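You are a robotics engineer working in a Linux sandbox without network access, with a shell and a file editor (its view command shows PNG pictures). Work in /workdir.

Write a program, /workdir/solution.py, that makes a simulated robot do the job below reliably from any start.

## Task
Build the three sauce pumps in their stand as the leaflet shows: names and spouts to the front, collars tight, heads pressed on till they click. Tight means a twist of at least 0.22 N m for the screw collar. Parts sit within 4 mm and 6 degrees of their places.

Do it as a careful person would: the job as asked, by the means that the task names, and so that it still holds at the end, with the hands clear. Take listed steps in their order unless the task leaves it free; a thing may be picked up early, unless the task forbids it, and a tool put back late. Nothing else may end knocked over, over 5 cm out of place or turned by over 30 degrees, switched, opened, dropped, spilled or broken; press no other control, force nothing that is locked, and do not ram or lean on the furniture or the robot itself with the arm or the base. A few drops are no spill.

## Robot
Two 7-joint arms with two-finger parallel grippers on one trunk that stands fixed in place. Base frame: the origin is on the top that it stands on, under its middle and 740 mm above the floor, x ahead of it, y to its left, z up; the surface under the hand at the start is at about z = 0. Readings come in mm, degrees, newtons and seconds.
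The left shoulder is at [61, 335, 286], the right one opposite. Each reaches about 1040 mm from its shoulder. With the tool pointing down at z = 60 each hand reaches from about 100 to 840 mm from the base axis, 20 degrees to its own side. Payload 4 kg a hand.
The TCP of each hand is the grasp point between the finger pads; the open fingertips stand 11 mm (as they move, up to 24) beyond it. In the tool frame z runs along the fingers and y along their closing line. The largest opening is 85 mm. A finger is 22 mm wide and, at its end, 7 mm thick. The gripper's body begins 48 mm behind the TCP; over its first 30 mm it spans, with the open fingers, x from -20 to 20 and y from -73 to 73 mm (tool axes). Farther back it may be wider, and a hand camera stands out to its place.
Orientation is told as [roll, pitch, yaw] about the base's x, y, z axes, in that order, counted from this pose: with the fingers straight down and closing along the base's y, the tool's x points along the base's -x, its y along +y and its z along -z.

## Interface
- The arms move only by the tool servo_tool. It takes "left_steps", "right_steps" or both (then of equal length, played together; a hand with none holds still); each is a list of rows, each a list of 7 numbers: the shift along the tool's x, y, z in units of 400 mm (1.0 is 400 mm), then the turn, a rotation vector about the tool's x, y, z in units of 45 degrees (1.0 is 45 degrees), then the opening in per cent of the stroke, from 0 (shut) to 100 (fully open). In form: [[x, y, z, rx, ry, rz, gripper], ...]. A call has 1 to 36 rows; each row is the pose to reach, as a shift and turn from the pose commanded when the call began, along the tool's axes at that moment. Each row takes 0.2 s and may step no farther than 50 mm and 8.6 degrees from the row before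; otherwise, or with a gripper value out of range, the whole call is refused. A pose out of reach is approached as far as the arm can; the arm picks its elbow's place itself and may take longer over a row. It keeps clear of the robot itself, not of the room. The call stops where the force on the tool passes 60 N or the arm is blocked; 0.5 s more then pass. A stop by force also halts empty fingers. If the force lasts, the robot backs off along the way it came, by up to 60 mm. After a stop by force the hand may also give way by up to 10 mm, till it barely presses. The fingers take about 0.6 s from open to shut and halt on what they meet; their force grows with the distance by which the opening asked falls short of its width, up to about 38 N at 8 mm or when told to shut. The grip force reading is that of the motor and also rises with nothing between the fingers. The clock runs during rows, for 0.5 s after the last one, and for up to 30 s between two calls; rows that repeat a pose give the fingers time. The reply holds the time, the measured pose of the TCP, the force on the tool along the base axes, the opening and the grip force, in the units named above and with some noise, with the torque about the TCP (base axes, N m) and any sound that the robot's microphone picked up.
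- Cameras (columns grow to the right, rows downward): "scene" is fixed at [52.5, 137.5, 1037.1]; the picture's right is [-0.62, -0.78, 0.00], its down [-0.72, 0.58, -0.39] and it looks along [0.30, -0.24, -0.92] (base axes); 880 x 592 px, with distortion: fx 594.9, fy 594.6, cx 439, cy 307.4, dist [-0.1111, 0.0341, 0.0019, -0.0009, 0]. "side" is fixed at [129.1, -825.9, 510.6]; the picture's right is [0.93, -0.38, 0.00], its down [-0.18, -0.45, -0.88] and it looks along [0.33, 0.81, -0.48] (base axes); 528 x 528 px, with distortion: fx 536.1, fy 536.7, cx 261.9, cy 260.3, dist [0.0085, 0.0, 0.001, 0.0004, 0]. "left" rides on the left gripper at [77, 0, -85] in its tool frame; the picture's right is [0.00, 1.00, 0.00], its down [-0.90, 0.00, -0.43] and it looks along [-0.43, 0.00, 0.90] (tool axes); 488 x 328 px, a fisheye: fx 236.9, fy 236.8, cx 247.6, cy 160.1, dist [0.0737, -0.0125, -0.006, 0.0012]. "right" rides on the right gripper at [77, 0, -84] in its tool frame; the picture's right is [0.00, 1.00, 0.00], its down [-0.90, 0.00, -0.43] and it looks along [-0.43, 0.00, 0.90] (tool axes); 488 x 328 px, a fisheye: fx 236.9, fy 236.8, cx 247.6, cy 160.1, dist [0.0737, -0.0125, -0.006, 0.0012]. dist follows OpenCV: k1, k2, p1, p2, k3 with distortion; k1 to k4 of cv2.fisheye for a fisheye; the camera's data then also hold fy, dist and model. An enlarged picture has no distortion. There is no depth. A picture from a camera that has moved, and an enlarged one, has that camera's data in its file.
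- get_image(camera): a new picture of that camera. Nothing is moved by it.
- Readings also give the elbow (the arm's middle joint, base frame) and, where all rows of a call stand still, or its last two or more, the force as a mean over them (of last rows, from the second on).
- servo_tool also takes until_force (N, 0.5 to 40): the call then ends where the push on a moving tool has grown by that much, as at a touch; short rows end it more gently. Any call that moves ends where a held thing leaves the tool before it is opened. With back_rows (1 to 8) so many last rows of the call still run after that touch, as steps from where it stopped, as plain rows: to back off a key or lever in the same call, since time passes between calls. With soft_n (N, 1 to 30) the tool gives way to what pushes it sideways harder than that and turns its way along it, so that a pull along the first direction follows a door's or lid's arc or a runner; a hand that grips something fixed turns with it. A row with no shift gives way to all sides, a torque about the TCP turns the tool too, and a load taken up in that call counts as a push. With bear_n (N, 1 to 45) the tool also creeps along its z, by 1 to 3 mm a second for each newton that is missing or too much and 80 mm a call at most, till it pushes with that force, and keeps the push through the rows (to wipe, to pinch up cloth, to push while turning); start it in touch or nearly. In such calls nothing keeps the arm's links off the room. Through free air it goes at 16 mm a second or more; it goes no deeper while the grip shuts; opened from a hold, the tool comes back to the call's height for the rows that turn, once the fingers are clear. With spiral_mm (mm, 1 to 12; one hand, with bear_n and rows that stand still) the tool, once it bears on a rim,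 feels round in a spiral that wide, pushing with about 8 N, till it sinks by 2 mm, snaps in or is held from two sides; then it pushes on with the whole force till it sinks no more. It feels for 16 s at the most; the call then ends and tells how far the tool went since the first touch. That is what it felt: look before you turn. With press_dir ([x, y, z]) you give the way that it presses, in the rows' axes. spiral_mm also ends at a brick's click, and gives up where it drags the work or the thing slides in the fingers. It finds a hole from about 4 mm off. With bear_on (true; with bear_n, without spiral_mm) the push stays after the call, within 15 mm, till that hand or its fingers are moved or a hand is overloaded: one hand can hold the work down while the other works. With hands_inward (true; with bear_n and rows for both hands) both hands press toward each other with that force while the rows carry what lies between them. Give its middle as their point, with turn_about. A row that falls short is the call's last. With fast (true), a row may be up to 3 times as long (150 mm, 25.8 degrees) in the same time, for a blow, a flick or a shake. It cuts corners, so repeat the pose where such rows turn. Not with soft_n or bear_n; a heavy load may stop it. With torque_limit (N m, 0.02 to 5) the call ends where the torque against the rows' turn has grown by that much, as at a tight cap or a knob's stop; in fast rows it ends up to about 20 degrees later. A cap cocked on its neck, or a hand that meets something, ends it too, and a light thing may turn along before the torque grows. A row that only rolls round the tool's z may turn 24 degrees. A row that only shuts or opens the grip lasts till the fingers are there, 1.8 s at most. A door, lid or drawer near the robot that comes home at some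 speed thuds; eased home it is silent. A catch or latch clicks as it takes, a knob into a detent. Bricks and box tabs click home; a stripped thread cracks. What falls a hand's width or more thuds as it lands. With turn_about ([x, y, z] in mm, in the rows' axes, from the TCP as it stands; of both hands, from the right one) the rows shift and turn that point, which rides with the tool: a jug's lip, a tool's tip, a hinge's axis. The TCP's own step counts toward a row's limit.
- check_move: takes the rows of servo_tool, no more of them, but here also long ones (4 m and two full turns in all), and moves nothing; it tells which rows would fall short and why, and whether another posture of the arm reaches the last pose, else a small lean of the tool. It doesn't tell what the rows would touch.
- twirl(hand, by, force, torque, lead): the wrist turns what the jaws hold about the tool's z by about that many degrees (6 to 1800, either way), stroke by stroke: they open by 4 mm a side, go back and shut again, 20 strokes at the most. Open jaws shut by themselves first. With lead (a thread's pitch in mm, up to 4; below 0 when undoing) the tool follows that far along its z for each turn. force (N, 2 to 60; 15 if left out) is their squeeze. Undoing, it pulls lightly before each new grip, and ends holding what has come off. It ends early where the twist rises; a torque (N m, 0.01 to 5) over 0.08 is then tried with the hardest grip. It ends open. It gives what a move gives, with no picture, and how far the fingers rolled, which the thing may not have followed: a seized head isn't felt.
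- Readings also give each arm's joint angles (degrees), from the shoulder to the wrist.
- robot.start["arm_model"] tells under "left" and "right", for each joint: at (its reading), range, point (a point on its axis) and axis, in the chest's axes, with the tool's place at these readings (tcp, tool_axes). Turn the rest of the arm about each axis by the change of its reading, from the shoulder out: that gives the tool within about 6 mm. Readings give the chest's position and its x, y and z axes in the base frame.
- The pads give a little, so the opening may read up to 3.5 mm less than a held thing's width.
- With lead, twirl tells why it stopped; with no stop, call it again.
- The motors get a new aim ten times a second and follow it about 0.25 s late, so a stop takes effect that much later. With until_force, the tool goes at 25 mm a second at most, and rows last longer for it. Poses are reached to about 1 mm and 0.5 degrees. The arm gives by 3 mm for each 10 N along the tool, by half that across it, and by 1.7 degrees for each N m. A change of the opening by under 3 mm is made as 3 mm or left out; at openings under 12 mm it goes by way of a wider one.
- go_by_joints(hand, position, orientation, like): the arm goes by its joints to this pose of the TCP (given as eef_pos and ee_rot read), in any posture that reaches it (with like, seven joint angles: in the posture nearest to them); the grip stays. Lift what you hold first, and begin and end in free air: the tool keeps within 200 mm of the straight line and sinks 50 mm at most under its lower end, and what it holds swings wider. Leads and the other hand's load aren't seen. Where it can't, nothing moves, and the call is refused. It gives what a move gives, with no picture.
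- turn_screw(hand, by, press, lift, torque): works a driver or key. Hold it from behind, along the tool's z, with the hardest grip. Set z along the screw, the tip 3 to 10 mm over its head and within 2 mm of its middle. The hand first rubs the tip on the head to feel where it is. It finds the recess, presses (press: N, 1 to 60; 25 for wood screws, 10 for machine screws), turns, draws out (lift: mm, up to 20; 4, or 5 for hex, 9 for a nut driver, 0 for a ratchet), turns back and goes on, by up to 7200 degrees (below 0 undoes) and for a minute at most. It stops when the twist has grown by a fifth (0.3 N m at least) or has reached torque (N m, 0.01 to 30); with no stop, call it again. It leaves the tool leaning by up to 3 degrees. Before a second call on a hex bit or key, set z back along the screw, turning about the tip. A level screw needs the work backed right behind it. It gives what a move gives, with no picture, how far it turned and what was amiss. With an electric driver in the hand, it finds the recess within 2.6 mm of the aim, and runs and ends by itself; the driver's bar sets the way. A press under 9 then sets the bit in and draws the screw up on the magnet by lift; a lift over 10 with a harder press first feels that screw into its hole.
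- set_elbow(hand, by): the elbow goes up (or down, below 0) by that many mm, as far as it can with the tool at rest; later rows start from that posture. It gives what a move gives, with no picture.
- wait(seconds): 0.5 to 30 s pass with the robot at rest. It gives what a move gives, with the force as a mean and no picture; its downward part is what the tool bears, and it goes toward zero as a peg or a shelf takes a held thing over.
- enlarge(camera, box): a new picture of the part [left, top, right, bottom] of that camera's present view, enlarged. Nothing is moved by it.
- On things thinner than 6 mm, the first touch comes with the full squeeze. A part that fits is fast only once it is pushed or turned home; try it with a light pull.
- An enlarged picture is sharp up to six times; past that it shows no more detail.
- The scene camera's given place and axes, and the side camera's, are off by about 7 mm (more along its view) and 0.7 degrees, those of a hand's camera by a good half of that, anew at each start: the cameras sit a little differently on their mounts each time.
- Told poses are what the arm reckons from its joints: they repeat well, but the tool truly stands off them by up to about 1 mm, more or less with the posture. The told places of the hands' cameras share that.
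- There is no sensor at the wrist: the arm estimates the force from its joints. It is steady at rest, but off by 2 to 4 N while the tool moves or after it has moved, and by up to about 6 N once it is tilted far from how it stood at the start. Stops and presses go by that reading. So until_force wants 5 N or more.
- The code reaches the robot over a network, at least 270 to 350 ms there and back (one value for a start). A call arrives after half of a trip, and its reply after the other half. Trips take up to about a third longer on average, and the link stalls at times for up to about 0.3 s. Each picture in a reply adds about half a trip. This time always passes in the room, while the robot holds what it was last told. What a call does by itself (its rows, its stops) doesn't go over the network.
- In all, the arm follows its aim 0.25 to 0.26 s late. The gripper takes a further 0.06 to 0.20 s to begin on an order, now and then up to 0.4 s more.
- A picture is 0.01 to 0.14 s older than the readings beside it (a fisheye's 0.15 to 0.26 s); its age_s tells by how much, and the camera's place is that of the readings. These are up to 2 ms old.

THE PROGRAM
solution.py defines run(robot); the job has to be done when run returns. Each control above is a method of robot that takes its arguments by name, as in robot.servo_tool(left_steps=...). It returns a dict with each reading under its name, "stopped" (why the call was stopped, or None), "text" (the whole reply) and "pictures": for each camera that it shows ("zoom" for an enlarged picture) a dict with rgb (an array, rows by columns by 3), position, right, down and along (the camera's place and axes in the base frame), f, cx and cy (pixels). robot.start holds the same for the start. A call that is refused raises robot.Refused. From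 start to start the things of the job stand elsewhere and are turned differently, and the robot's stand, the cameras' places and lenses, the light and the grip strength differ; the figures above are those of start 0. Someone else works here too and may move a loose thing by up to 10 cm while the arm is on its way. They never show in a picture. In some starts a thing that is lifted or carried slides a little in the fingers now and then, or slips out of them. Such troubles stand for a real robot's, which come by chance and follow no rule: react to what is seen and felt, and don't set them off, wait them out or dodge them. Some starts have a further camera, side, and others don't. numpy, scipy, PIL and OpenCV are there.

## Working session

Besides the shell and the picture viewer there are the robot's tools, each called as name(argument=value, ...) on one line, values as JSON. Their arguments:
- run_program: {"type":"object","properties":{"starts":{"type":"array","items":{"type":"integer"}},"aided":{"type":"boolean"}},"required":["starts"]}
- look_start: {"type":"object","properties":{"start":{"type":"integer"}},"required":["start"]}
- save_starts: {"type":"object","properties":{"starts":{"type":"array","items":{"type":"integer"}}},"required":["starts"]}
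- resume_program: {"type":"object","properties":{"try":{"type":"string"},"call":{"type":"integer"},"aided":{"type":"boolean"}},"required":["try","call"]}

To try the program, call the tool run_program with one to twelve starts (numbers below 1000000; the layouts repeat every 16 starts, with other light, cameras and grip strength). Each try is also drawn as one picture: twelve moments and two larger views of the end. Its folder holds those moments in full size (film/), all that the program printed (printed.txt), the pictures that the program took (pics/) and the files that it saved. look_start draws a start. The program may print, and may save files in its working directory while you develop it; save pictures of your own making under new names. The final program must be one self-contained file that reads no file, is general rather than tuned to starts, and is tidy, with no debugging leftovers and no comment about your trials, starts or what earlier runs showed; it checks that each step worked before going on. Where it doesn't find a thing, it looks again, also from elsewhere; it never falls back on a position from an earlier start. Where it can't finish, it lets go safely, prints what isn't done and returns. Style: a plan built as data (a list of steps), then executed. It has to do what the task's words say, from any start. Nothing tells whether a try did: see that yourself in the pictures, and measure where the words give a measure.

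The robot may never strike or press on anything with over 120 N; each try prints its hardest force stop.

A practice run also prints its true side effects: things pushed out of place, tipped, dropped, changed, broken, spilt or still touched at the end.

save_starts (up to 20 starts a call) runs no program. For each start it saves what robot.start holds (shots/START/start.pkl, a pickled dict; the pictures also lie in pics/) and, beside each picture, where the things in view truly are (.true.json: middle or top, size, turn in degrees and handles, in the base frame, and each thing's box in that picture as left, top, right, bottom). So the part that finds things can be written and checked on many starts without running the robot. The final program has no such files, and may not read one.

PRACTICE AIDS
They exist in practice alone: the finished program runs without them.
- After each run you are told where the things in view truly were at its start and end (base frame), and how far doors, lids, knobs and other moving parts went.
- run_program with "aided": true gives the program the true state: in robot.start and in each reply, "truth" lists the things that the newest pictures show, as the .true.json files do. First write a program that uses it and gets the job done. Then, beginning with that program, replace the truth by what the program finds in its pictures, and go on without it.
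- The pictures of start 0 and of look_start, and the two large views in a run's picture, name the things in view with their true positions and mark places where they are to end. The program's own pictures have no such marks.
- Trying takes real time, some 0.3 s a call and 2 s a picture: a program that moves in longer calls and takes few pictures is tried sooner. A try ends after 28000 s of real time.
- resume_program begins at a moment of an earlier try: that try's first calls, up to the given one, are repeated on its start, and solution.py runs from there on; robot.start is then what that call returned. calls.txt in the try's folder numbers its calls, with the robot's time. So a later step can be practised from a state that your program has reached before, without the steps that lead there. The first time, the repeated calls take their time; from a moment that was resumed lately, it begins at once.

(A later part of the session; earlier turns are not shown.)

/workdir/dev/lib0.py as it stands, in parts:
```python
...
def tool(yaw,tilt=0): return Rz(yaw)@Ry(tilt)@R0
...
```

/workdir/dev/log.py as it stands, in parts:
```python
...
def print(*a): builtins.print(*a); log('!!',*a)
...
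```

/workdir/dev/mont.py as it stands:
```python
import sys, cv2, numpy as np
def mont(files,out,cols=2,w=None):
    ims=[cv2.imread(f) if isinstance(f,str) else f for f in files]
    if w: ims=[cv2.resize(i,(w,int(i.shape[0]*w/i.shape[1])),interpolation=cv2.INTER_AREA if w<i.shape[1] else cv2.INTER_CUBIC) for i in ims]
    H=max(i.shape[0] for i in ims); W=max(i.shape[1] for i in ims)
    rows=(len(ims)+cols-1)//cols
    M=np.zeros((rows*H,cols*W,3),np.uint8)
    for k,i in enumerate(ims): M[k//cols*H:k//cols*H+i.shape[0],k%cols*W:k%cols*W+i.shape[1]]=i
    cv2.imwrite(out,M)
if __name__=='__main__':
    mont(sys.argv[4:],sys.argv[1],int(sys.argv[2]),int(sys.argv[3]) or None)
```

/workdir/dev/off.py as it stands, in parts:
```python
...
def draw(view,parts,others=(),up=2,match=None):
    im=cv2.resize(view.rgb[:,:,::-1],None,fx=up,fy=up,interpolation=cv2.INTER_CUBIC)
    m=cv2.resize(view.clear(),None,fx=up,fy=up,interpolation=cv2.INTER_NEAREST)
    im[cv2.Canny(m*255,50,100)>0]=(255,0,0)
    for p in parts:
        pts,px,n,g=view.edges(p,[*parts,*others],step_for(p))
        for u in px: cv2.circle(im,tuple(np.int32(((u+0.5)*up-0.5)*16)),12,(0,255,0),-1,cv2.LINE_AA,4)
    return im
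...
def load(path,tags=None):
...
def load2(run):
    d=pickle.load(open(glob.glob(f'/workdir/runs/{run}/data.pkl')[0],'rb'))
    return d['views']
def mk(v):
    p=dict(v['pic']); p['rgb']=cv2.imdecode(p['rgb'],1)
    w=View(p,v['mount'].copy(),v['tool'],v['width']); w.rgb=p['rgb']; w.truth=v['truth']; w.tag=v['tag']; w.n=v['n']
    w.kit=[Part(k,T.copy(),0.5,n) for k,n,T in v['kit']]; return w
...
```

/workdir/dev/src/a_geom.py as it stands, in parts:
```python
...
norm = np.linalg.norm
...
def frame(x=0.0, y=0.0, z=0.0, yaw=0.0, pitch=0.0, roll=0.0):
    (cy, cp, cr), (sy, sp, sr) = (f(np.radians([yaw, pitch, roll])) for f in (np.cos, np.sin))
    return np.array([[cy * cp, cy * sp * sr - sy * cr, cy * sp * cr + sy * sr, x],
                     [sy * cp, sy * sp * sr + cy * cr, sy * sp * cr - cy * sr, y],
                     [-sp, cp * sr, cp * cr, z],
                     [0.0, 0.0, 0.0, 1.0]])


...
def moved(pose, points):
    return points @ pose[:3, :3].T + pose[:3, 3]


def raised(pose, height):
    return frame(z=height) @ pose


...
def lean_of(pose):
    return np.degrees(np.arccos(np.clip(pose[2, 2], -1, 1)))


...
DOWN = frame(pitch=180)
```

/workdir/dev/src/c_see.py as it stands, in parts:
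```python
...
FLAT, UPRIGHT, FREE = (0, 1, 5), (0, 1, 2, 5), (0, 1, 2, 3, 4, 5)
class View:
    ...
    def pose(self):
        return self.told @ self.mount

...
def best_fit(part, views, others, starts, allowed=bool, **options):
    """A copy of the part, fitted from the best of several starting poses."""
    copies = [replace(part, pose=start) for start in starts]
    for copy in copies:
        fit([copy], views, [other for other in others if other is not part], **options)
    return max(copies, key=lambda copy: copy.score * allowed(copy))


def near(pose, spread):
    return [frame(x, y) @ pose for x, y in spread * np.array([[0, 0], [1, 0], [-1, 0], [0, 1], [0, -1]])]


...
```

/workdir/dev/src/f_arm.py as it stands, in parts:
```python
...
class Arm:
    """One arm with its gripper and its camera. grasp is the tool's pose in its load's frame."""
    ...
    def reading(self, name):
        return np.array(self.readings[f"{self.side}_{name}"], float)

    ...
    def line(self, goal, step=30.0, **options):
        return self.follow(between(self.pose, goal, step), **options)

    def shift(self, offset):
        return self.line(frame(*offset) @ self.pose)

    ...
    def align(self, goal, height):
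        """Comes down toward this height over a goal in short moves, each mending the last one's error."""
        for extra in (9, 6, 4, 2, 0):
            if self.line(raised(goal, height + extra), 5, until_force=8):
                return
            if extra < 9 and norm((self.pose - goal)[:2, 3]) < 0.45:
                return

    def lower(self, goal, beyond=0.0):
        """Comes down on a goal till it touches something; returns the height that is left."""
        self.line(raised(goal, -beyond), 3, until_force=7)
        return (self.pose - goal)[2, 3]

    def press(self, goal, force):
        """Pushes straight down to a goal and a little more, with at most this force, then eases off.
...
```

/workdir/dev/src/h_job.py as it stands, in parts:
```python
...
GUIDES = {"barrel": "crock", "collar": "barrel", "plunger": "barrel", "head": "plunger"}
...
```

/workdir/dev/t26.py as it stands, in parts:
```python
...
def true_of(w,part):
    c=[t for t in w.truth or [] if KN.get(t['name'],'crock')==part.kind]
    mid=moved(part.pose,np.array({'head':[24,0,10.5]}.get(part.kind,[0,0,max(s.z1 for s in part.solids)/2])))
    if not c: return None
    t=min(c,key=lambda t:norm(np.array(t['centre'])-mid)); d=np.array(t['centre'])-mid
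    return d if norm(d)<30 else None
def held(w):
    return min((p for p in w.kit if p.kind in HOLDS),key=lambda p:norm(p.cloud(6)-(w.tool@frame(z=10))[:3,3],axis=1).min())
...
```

```bash
cd /workdir && cat > dev/t27.py <<'E'
import sys; sys.path.insert(0,'dev')
from off import *
from t26 import held,true_of
for run in sys.argv[1:]:
    V=load2(run)
    for i,v in enumerate(V[:-1]):
        if v['tag'].endswith('set_in') and V[i+1]['tag'].endswith('mend_grasp') and v['width']>1:
            w,w2=mk(v),mk(V[i+1]); load=held(w2)
            if load.kind not in GUIDES: continue
            k=min((j for j,p in enumerate(w2.kit) if p.kind==GUIDES[load.kind]),key=lambda j:norm((w2.kit[j].pose-load.pose)[:2,3]))
            g=w.kit[k]; old=w2.kit[k]
            a=best_fit(g,[w],w.kit,near(g.pose,2))
            b=best_fit(g,[w],w.kit,near(g.pose,1.2)+near(g.pose,2.6),reaches=(2.5,1.5,1,1,1))
            c=best_fit(old,[w2],w2.kit,near(b.pose,1.2),reaches=(2.5,1.5,1,1,1))
            d=best_fit(old,[w,w2],w2.kit,near(b.pose,1.2),reaches=(2.5,1.5,1,1,1))
            t=true_of(w,b); R=w2.tool[:2,:2].T
            print(run[-2:],i,load.kind,'z %.1f'%g.pose[2,3],' | '.join('%.2f %s'%(r.score,(R@(r.pose-b.pose)[:2,3]).round(1)) for r in (g,a,b,c,d)),'true',(R@t[:2]).round(1),flush=True)
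E
(OMP_NUM_THREADS=1 python dev/t27.py 015_start67 015_start64 > /tmp/a.txt &  OMP_NUM_THREADS=1 python dev/t27.py 015_start74 015_start65 > /tmp/b.txt; wait); cat /tmp/a.txt /tmp/b.txt | sed 's/\. / /g; s/\.\]/]/g; s/  */ /g; s/\[ /[/g; s/ \]/]/g; s/^\(.*\)0.50 \[/\1pri [/' | grep -v ' barrel \| collar '
```

```text
67 110 plunger z 18.0 pri [1.2 0.4] | 0.67 [0 -0] | 0.68 [0 0] | 0.71 [-0.5 -0] | 0.67 [-0.3 -0] true [-0.2 -0.2]
67 116 plunger z 18.2 pri [0.3 0.8] | 0.64 [-0 -0] | 0.64 [0 0] | 0.75 [-0.3 -0.1] | 0.68 [-0.2 -0.1] true [-0.6 0.6]
67 122 plunger z 18.3 pri [-0.2 0.5] | 0.64 [-0.1 -0] | 0.64 [0 0] | 0.73 [-0.2 0.5] | 0.63 [-0.1 0.3] true [-0.3 1]
67 128 head z 88.0 pri [0.7 -0.6] | 0.67 [0 0] | 0.67 [0 0] | 0.68 [-0.8 0.3] | 0.63 [-0.1 0] true [0.5 -0.3]
67 135 head z 88.0 pri [0.4 -0] | 0.73 [0 0] | 0.73 [0 0] | 0.60 [-0.9 0.1] | 0.62 [-0.1 0.1] true [0.5 -0.1]
64 110 plunger z 17.9 pri [2.5 1.7] | 0.63 [0 -0] | 0.63 [0 0] | 0.74 [-0.4 -0.5] | 0.61 [-0.3 -0.4] true [1.9 0.8]
64 116 plunger z 17.8 pri [-1 0.5] | 0.72 [0 -0] | 0.72 [0 0] | 0.74 [-0.3 0.2] | 0.72 [-0.1 0.1] true [-0.3 -0.5]
64 122 plunger z 18.0 pri [-0.9 1.3] | 0.72 [0 0] | 0.72 [0 0] | 0.72 [-0.1 -0.2] | 0.72 [-0 -0.1] true [-0.3 -0.3]
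64 128 head z 89.5 pri [-2.5 0.8] | 0.47 [-0.8 2.1] | 0.41 [0 0] | 0.65 [-0 1.6] | 0.65 [-0 1.6] true [-0.5 0.8]
64 135 head z 88.0 pri [-0.5 -0.6] | 0.80 [-0 -0] | 0.80 [0 0] | 0.64 [-0.3 -0] | 0.64 [-0.3 -0] true [-1.4 -1]
64 142 head z 88.0 pri [1.2 1.4] | 0.43 [1.7 0] | 0.59 [0 0] | 0.64 [-0.4 -0.1] | 0.64 [-0.4 -0.1] true [1.8 0.7]
74 108 plunger z 18.1 pri [-0.4 -1.1] | 0.73 [0 -0] | 0.73 [0 0] | 0.76 [-0.5 -0.2] | 0.70 [-0.2 -0.1] true [0 -0.5]
74 115 plunger z 17.9 pri [1.4 1.1] | 0.69 [-0.2 0.1] | 0.59 [0 0] | 0.75 [-0.4 -0] | 0.72 [-0.2 0] true [0.3 -0.1]
74 121 plunger z 17.8 pri [0 -1.5] | 0.71 [0 0] | 0.71 [0 0] | 0.73 [-0.9 -0.6] | 0.61 [-0.8 -0.7] true [-0.3 -1.3]
74 128 head z 88.0 pri [-0.3 -0.4] | 0.85 [-0 0] | 0.85 [0 0] | 0.59 [-0.6 -0.6] | 0.59 [-0.6 -0.6] true [-0.7 -0.2]
74 134 head z 88.0 pri [-0 -0.8] | 0.75 [0 -0] | 0.76 [0 0] | 0.65 [-0.3 -0.7] | 0.65 [-0.3 -0.7] true [0.3 -1.2]
74 141 head z 88.0 pri [0.4 -0.5] | 0.74 [-0 0] | 0.74 [0 0] | 0.57 [-0.2 -0.1] | 0.57 [-0.2 -0.1] true [0.2 -0.5]
65 110 plunger z 18.0 pri [1.2 -0.2] | 0.70 [-0 -0] | 0.70 [0 0] | 0.71 [-0.6 0.1] | 0.67 [-0.2 0] true [-0.7 -0.3]
65 117 plunger z 17.9 pri [2.4 -0.1] | 0.72 [-0 -0] | 0.72 [0 0] | 0.69 [-0.6 0.3] | 0.65 [-0.2 0.1] true [0.2 0.6]
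65 124 plunger z 17.7 pri [1.7 0.3] | 0.71 [-0 -0] | 0.71 [0 0] | 0.74 [-0.4 -0.2] | 0.70 [-0.2 -0.2] true [-0.1 -0.9]
65 130 head z 88.0 pri [-0.3 -0.4] | 0.73 [-0 0] | 0.74 [0 0] | 0.51 [-0.6 -0.4] | 0.51 [-0.6 -0.4] true [-0.3 -1]
65 137 head z 89.3 pri [0.2 0.1] | 0.73 [-0 0] | 0.73 [0 0] | 0.61 [-1.6 1.8] | 0.61 [-1.6 1.8] true [-0.3 -0.5]
65 139 head z 89.3 pri [-0.1 0.2] | 0.74 [-0 -0] | 0.74 [0 0] | 0.63 [-0.7 1.5] | 0.63 [-0.7 1.5] true [-0.4 -0.4]
65 146 head z 89.3 pri [0.1 0] | 0.76 [-0 0] | 0.77 [0 0] | 0.48 [0.1 -0] | 0.48 [0.1 -0] true [-0.8 -0.4]Traceback (most recent call last):
  File "/workdir/dev/t27.py", line 17, in <module>
    print(run[-2:],i,load.kind,'z %.1f'%g.pose[2,3],' | '.join('%.2f %s'%(r.score,(R@(r.pose-b.pose)[:2,3]).round(1)) for r in (g,a,b,c,d)),'true',(R@t[:2]).round(1),flush=True)
                                                                                                                                                      ~^^^^
TypeError: 'NoneType' object is not subscriptable
```

```bash
cd /workdir && cat > dev/t27.py <<'E'
import sys; sys.path.insert(0,'dev')
from off import *
from t26 import held,true_of
def grid(pose,spread,step): return [frame(x,y)@pose for x,y in itertools.product(np.arange(-spread,spread+.01,step),repeat=2)]
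ims=[]
for run in sys.argv[1:]:
    V=load2(run)
    for i,v in enumerate(V[:-1]):
        if v['tag'].endswith('set_in') and V[i+1]['tag'].endswith('mend_grasp') and v['width']>1:
            w,w2=mk(v),mk(V[i+1]); load=held(w2)
            if load.kind!='head' or i>150: continue
            k=min((j for j,p in enumerate(w2.kit) if p.kind==GUIDES[load.kind]),key=lambda j:norm((w2.kit[j].pose-load.pose)[:2,3]))
            g=w.kit[k]; old=w2.kit[k]; top=moved(g.pose,np.array([0,0,50.])); g.pose=frame(*top[:2],88.3)
            t0=time.time()
            b=best_fit(g,[w],w.kit,grid(g.pose,3.6,1.2),reaches=(1.5,1,1)); t1=time.time()-t0
            c=best_fit(old,[w2],w2.kit,grid(b.pose,2.4,1.2),reaches=(1.5,1,1))
            d=best_fit(g,[w,w2],w.kit,grid(b.pose,1.2,1.2),reaches=(1.5,1,1,1),freedom=FREE)
            t=true_of(w,b); R=w2.tool[:2,:2].T
            tp=lambda p:moved(p.pose,np.array([0,0,50.]))
            print(run[-2:],i,' | '.join('%.2f %s'%(r.score,(R@(tp(r)-tp(b))[:2]).round(1)) for r in (g,b,c,d)),'z %.1f lean %.1f'%(d.pose[2,3],lean_of(d.pose)),'true',None if t is None else (R@t[:2]).round(1),'%.1fs'%t1,flush=True)
            if (run[-2:],i) in (('64',128),('64',142),('65',137)):
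                ims.append(np.vstack([cv2.resize(draw(x,[b],kk,up=1),(480,480),interpolation=cv2.INTER_AREA) for x,kk in ((w,[p for p in w.kit if p is not g]),(w2,[p for p in w2.kit if p is not old]))]))
cv2.imwrite('v/o.png',np.hstack(ims))
E
OMP_NUM_THREADS=1 python dev/t27.py 015_start67 015_start64 015_start74 015_start65 015_start78| sed 's/\. / /g; s/\.\]/]/g; s/  */ /g; s/\[ /[/g; s/ \]/]/g'
```

```text
67 128 0.50 [0.5 -0.7] | 0.69 [0 0] | 0.68 [-0.5 0.3] | 0.69 [0.4 0.2] z 89.1 lean 0.8 true [0.3 -0.3] 0.8s
67 135 0.50 [0.2 -0] | 0.73 [0 0] | 0.60 [-0.8 0.1] | 0.70 [0.7 0.1] z 89.7 lean 0.1 true [0.4 -0.1] 0.8s
64 128 0.50 [-2.4 -0.9] | 0.79 [0 0] | 0.65 [-0.7 -0.2] | 0.74 [0.2 -0.1] z 89.7 lean 0.4 true [-0.7 -0.9] 0.8s
64 135 0.50 [-0.5 -0.6] | 0.78 [0 0] | 0.64 [-0.1 -0.1] | 0.77 [0.1 0] z 88.8 lean 0.6 true [-1.4 -1.1] 0.8s
64 142 0.50 [0.8 1.4] | 0.52 [0 0] | 0.65 [-0.7 -0] | 0.61 [-0.2 0.1] z 89.2 lean 0.5 true [1.4 0.8] 0.8s
64 145 0.50 [-3.2 -0.8] | 0.39 [0 0] | 0.00 [-3.3 -0.9] | 0.49 [-1.6 -0.4] z 89.6 lean 6.2 true None 0.8s
74 128 0.50 [-0.4 -0.4] | 0.85 [0 0] | 0.60 [-0.5 -0.6] | 0.73 [0.3 -0.1] z 89.4 lean 0.3 true [-0.4 -0.2] 0.9s
74 134 0.50 [-0.1 -0.8] | 0.74 [0 0] | 0.64 [-0.2 -0.6] | 0.62 [0 -0.1] z 88.9 lean 1.0 true [0.3 -1.1] 0.8s
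74 141 0.50 [0.4 -0.4] | 0.75 [0 0] | 0.57 [-0.1 -0.1] | 0.71 [0 -0] z 88.5 lean 0.8 true [-0.1 -0.6] 0.9s
65 130 0.50 [-0.4 -0.3] | 0.73 [0 0] | 0.52 [-0.5 -0.4] | 0.66 [0.1 0] z 89.7 lean 1.5 true [-0.2 -0.9] 0.9s
65 137 0.50 [0.2 0.1] | 0.73 [0 0] | 0.63 [0.9 1.6] | 0.58 [0 0] z 88.9 lean 0.8 true [-0.1 -0.7] 0.8s
65 139 0.50 [-0.1 0.2] | 0.74 [0 0] | 0.65 [0.8 1.3] | 0.60 [0 -0] z 88.9 lean 0.5 true [-0.2 -0.6] 0.8s
65 146 0.50 [0.1 -0] | 0.76 [0 0] | 0.49 [-0.3 0] | 0.68 [0.1 0] z 89.2 lean 1.0 true [0 -0.3] 0.8s
78 129 0.50 [-0.4 -0.1] | 0.71 [0 0] | 0.61 [-0.1 -0.3] | 0.57 [0.1 0.1] z 88.4 lean 1.2 true [-0.8 -0.5] 0.8s
78 136 0.50 [-0.6 -0.3] | 0.81 [0 0] | 0.61 [-1 -0.1] | 0.72 [0.3 0] z 90.8 lean 0.7 true [-1.2 0] 0.8s
78 142 0.50 [-0.6 -0.2] | 0.64 [0 0] | 0.72 [-0.5 -1.1] | 0.49 [-0 0] z 89.4 lean 0.9 true [-0.4 0.3] 0.8s
78 145 0.50 [5.1 -1.2] | 0.27 [0 0] | 0.00 [-3.2 0.9] | 0.29 [-0.2 -1.4] z 87.6 lean 1.8 true None 0.8s
```

View /workdir/v/o.png

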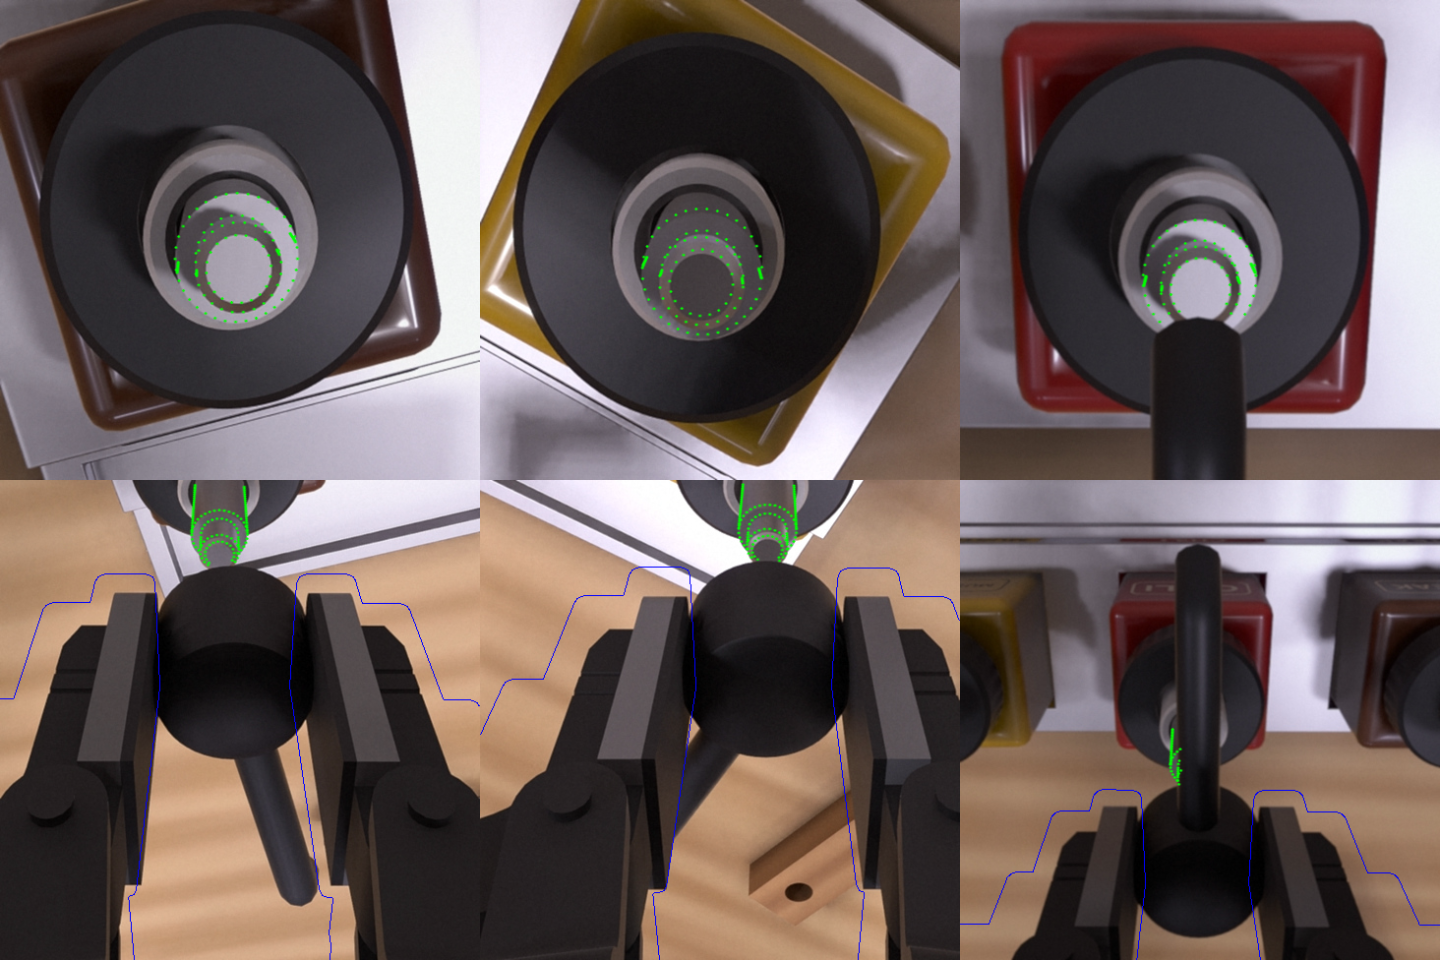

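```bash
cd /workdir && awk '/STEP steak head/,/refit check/' runs/015_start74/log.txt | sed 's/ q \[.*\]//' | cut -c1-170 | tail -22; sed -n '488,496p' runs/015_start74/calls.txt | cut -c1-120; cat dev/mk.sh; cat dev/ed.py
```

```text
   #461 r set_in/align servo 1 {'until_force': 8} t 1051 [ 432.9 -316.1  175.2] [ -0.2 -11.6 175.9] F [-1.5  2.1 -0.4] w 26.1 
   #462 r set_in/align servo 1 {'until_force': 8} t 1052 [ 432.  -315.8  173.1] [ -0.2 -12.1 176.4] F [-0.3 -0.5 -1.6] w 26.1 
   #463 r set_in/align servo 1 {'until_force': 8} t 1053 [ 432.5 -315.1  170.7] [ -0.2 -12.1 176.4] F [-1.  -1.1 -1.4] w 26.1 
   #464 r set_in/lower servo 5 {'until_force': 7} t 1055 [ 433.3 -315.6  165.4] [  0.3 -12.2 176.3] F [-1.4 -0.4  0.1] w 26.1 stopped in row 4 (right hand): the force on 
  -> 6.400000000000006
   #465 r set_in/press servo 1  t 1056 [ 433.1 -315.5  165.4] [  0.3 -12.  176.3] F [-0.8 -0.5  4.1] w 26.1 
   #466 r set_in/press servo 1  t 1057 [ 433.2 -315.5  165. ] [  0.3 -12.  176.3] F [-2.1 -1.1 10. ] w 26.1 
   #467 r set_in/press servo 1  t 1058 [ 433.2 -315.   164.4] [  0.3 -11.8 176.3] F [ 0.5 -0.2 14.2] w 26.1 
   #468 r set_in/press servo 1  t 1059 [ 433.2 -314.9  163.8] [  0.2 -11.8 176.4] F [ 0.2  0.6 17.2] w 26.1 
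   #469 r set_in/press servo 1  t 1060 [ 433.  -315.2  161.3] [  0.1 -11.9 176.4] F [ 0.3 -0.7 14.4] w 26.1 
   #470 r set_in/press servo 1  t 1061 [ 433.2 -315.3  159.2] [  0.2 -11.8 176.4] F [-1.3 -1.8 18.6] w 26.1 
         ['heard: snap']
   #471 r set_in/press servo 1  t 1062 [ 433.4 -315.4  159.2] [  0.2 -11.9 176.4] F [-2.2 -1.7 23.9] w 26.1 
   #472 r set_in/press servo 1  t 1063 [ 433.2 -315.7  159.2] [  0.  -11.7 176.4] F [-1.8 -0.2 30.5] w 26.1 
   #473 r set_in/press servo 2  t 1064 [ 432.4 -315.1  159.6] [  0.3 -12.  176.3] F [-1.8 -1.1  1.4] w 26.1 
  -> (np.float64(0.19999999999998863), True)
   #474 r set_in servo 1  t 1065 [ 432.4 -315.1  159.6] [  0.2 -12.1 176.3] F [-2.1 -0.9 -0.4] w 34.7 
   #475 r check servo 4  t 1067 [ 428.6 -315.   190.4] [  0.1   0.2 176.3] F [-1.8  0.8 -0.4] w 34.7 
   #476 picture 130 f 986
   #477 r check/peek servo 3  t 1069 [ 367.6 -311.6  210.8] [  0.   -0.1 176.4] F [ 0.7 -0.3  0. ] w 34.7 
   #478 picture 131 f 849
  refit check 2 True head [ 427.4 -314.5  130. ] yaw 175.5 lean 0.3 sc 0.73 | true-est [ 0.5 -0.5  0.5] dyaw 0 tilt 0 z [130.0, 152.0]
488 1086.0 s servo_tool
489 1089.4 s servo_tool
490 1089.7 s enlarge
491 1091.5 s servo_tool
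492 1091.8 s enlarge
493 1095.8 s servo_tool
494 1096.8 s servo_tool
495 1098.9 s servo_tool
496 1099.2 s enlarge
cd /workdir && cat dev/src/*.py "$@" > solution.py && python3 -m py_compile solution.py && wc -l solution.py
class Ed:
    def __init__(s,name): s.p='/workdir/dev/'+(name if name.startswith('log') else 'src/'+name)+'.py'; s.s=open(s.p).read()
    def __enter__(s): return s
    def __exit__(s,t,*a):
        if t is None: open(s.p,'w').write(s.s)
    def sub(s,a,b):
        assert a in s.s,a
        s.s=s.s.replace(a,b)
    def cut(s,a,b,new):
        i=s.s.index(a); j=s.s.index(b,i) if b else len(s.s); s.s=s.s[:i]+new+s.s[j:]
```

```bash
cd /workdir && cat > dev/x1.py <<'E'


def run(robot):
    np.set_printoptions(precision=1,suppress=True,linewidth=200)
    arm=Arm.__new__(Arm); arm.robot,arm.side,arm.readings,arm.opening,arm.load=robot,'right',robot.start,0.0,None
    goal=frame(433.0,-315.3,159.0,176.3,-12,0)@DOWN
    def truth():
        tr=robot.enlarge(camera='scene',box=[300,200,600,500]).get('truth') or []
        tr+=robot.get_image(camera='right').get('truth') or []
        d={t['name']:(t['centre'],t['tilt']) for t in tr if t['name'] in('pump plunger','pump head','steak crock') and abs(t['centre'][1]+315)<12}
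        return d
    for d in (4,3,2.3,1.6):
        g=frame(0,d,0)@goal
        arm.line(raised(g,16)); arm.align(g,10)
        l=arm.lower(g,3); a=arm.pose[:3,3]
        l2,c=arm.press(g,12); b=arm.pose[:3,3]; t1=truth()
        arm.shift([0,0,6]); t2=truth()
        print(d,'touch %.1f'%l,a,'pressed %.1f'%l2,b,t1,'lifted',arm.reading('contact_force'),t2)
E
sh dev/mk.sh dev/x1.py
```

```text
1541 solution.py
```

resume_program(try="015_start74", call=461, aided=true)

```text
start 74: the program ran to its end; ended at 1105 s after 59 calls; force stops 0; side effects: pump head1 is still touched; picture: runs/016_start74/film.png
truly, at the start (base frame, mm): pump stand middle [395.0, -400.0, 13.0], turned -94.0 degrees; steak crock middle [484.0, -87.0, 39.0], turned -54.0 degrees; pump barrel middle [244.0, -490.0, 45.0], turned -66.0 degrees; pump plunger middle [339.0, -689.0, 30.0], turned -86.0 degrees; chili crock middle [386.0, -201.0, 39.0], turned -69.0 degrees; pump barrel middle [346.0, -805.0, 45.0], turned 72.0 degrees; pump plunger middle [405.0, -684.0, 30.0], turned -86.0 degrees; mustard crock middle [355.0, -30.0, 39.0], turned -166.0 degrees; pump barrel middle [606.0, -728.0, 45.0], turned -90.0 degrees; pump plunger middle [471.0, -679.0, 30.0], turned -86.0 degrees; drip pan middle [172.0, -403.0, 9.0], turned 93.0 degrees; screw collar middle [387.0, -119.0, 9.0], turned -72.0 degrees; pump head middle [245.0, -585.0, 11.0], turned 27.0 degrees; screw collar middle [255.0, -233.0, 9.0], turned 27.0 degrees; pump head middle [328.0, -593.0, 11.0], turned -73.0 degrees; screw collar middle [156.0, -136.0, 9.0], turned -56.0 degrees
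truly, at the end (base frame, mm): pump stand middle [395.0, -400.0, 13.0], turned -94.0 degrees; steak crock middle [428.0, -315.0, 47.0], turned -94.0 degrees; pump barrel middle [428.0, -314.0, 63.0], turned -25.0 degrees; pump plunger middle [414.0, -490.0, 114.0], turned -18.0 degrees; chili crock middle [421.0, -403.0, 47.0], turned -94.0 degrees; pump barrel middle [413.0, -490.0, 63.0], turned -29.0 degrees; pump plunger middle [428.0, -315.0, 113.0], turned -3.0 degrees; mustard crock middle [414.0, -490.0, 47.0], turned -94.0 degrees; pump barrel middle [421.0, -402.0, 63.0], turned 40.0 degrees; pump plunger middle [422.0, -402.0, 113.0], turned -18.0 degrees; drip pan middle [172.0, -403.0, 9.0], turned 93.0 degrees; screw collar middle [421.0, -403.0, 84.0], turned 71.0 degrees; pump head middle [245.0, -585.0, 11.0], turned 27.0 degrees; screw collar middle [428.0, -315.0, 84.0], turned 59.0 degrees; pump head middle [404.0, -312.0, 154.0], turned -94.0 degrees; screw collar middle [414.0, -490.0, 84.0], turned 34.0 degrees
4 touch 8.5 [ 433.9 -311.1  167.5] pressed 8.3 [ 432.8 -311.5  167.4] {'steak crock': ([428.0, -315.0, 47.0], 0), 'pump plunger': ([428.0, -315.0, 113.0], 0), 'pump head': ([404.0, -310.0, 149.0], 0)} lifted [-0.8 -1.4 -0.2] {'steak crock': ([428.0, -315.0, 47.0], 0), 'pump plunger': ([428.0, -315.0, 113.0], 0), 'pump head': ([404.0, -310.0, 155.0], 0)}
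3 touch 8.3 [ 434.  -311.9  167.3] pressed 8.4 [ 432.7 -312.8  167.5] {'steak crock': ([428.0, -315.0, 47.0], 0), 'pump plunger': ([428.0, -315.0, 113.0], 0), 'pump head': ([404.0, -311.0, 149.0], 0)} lifted [ 0.3  0.8 -1.5] {'steak crock': ([428.0, -315.0, 47.0], 0), 'pump plunger': ([428.0, -315.0, 113.0], 0), 'pump head': ([404.0, -311.0, 155.0], 0)}
2.3 touch 7.9 [ 433.5 -313.2  166.9] pressed 7.1 [ 433.6 -313.9  166.1] {'steak crock': ([428.0, -315.0, 47.0], 0), 'pump plunger': ([428.0, -315.0, 113.0], 0), 'pump head': ([405.0, -312.0, 148.0], 1)} lifted [ 0.  -1.3 -1.1] {'steak crock': ([428.0, -315.0, 47.0], 0), 'pump plunger': ([428.0, -315.0, 113.0], 0), 'pump head': ([404.0, -312.0, 154.0], 1)}
1.6 touch 7.1 [ 433.6 -313.8  166.1] pressed 6.8 [ 433.5 -314.1  165.8] {'steak crock': ([428.0, -315.0, 47.0], 0), 'pump plunger': ([428.0, -315.0, 113.0], 0), 'pump head': ([404.0, -312.0, 148.0], 0)} lifted [-0.6 -1.6 -0.6] {'steak crock': ([428.0, -315.0, 47.0], 0), 'pump plunger': ([428.0, -315.0, 113.0], 0), 'pump head': ([404.0, -312.0, 154.0], 0)}
```

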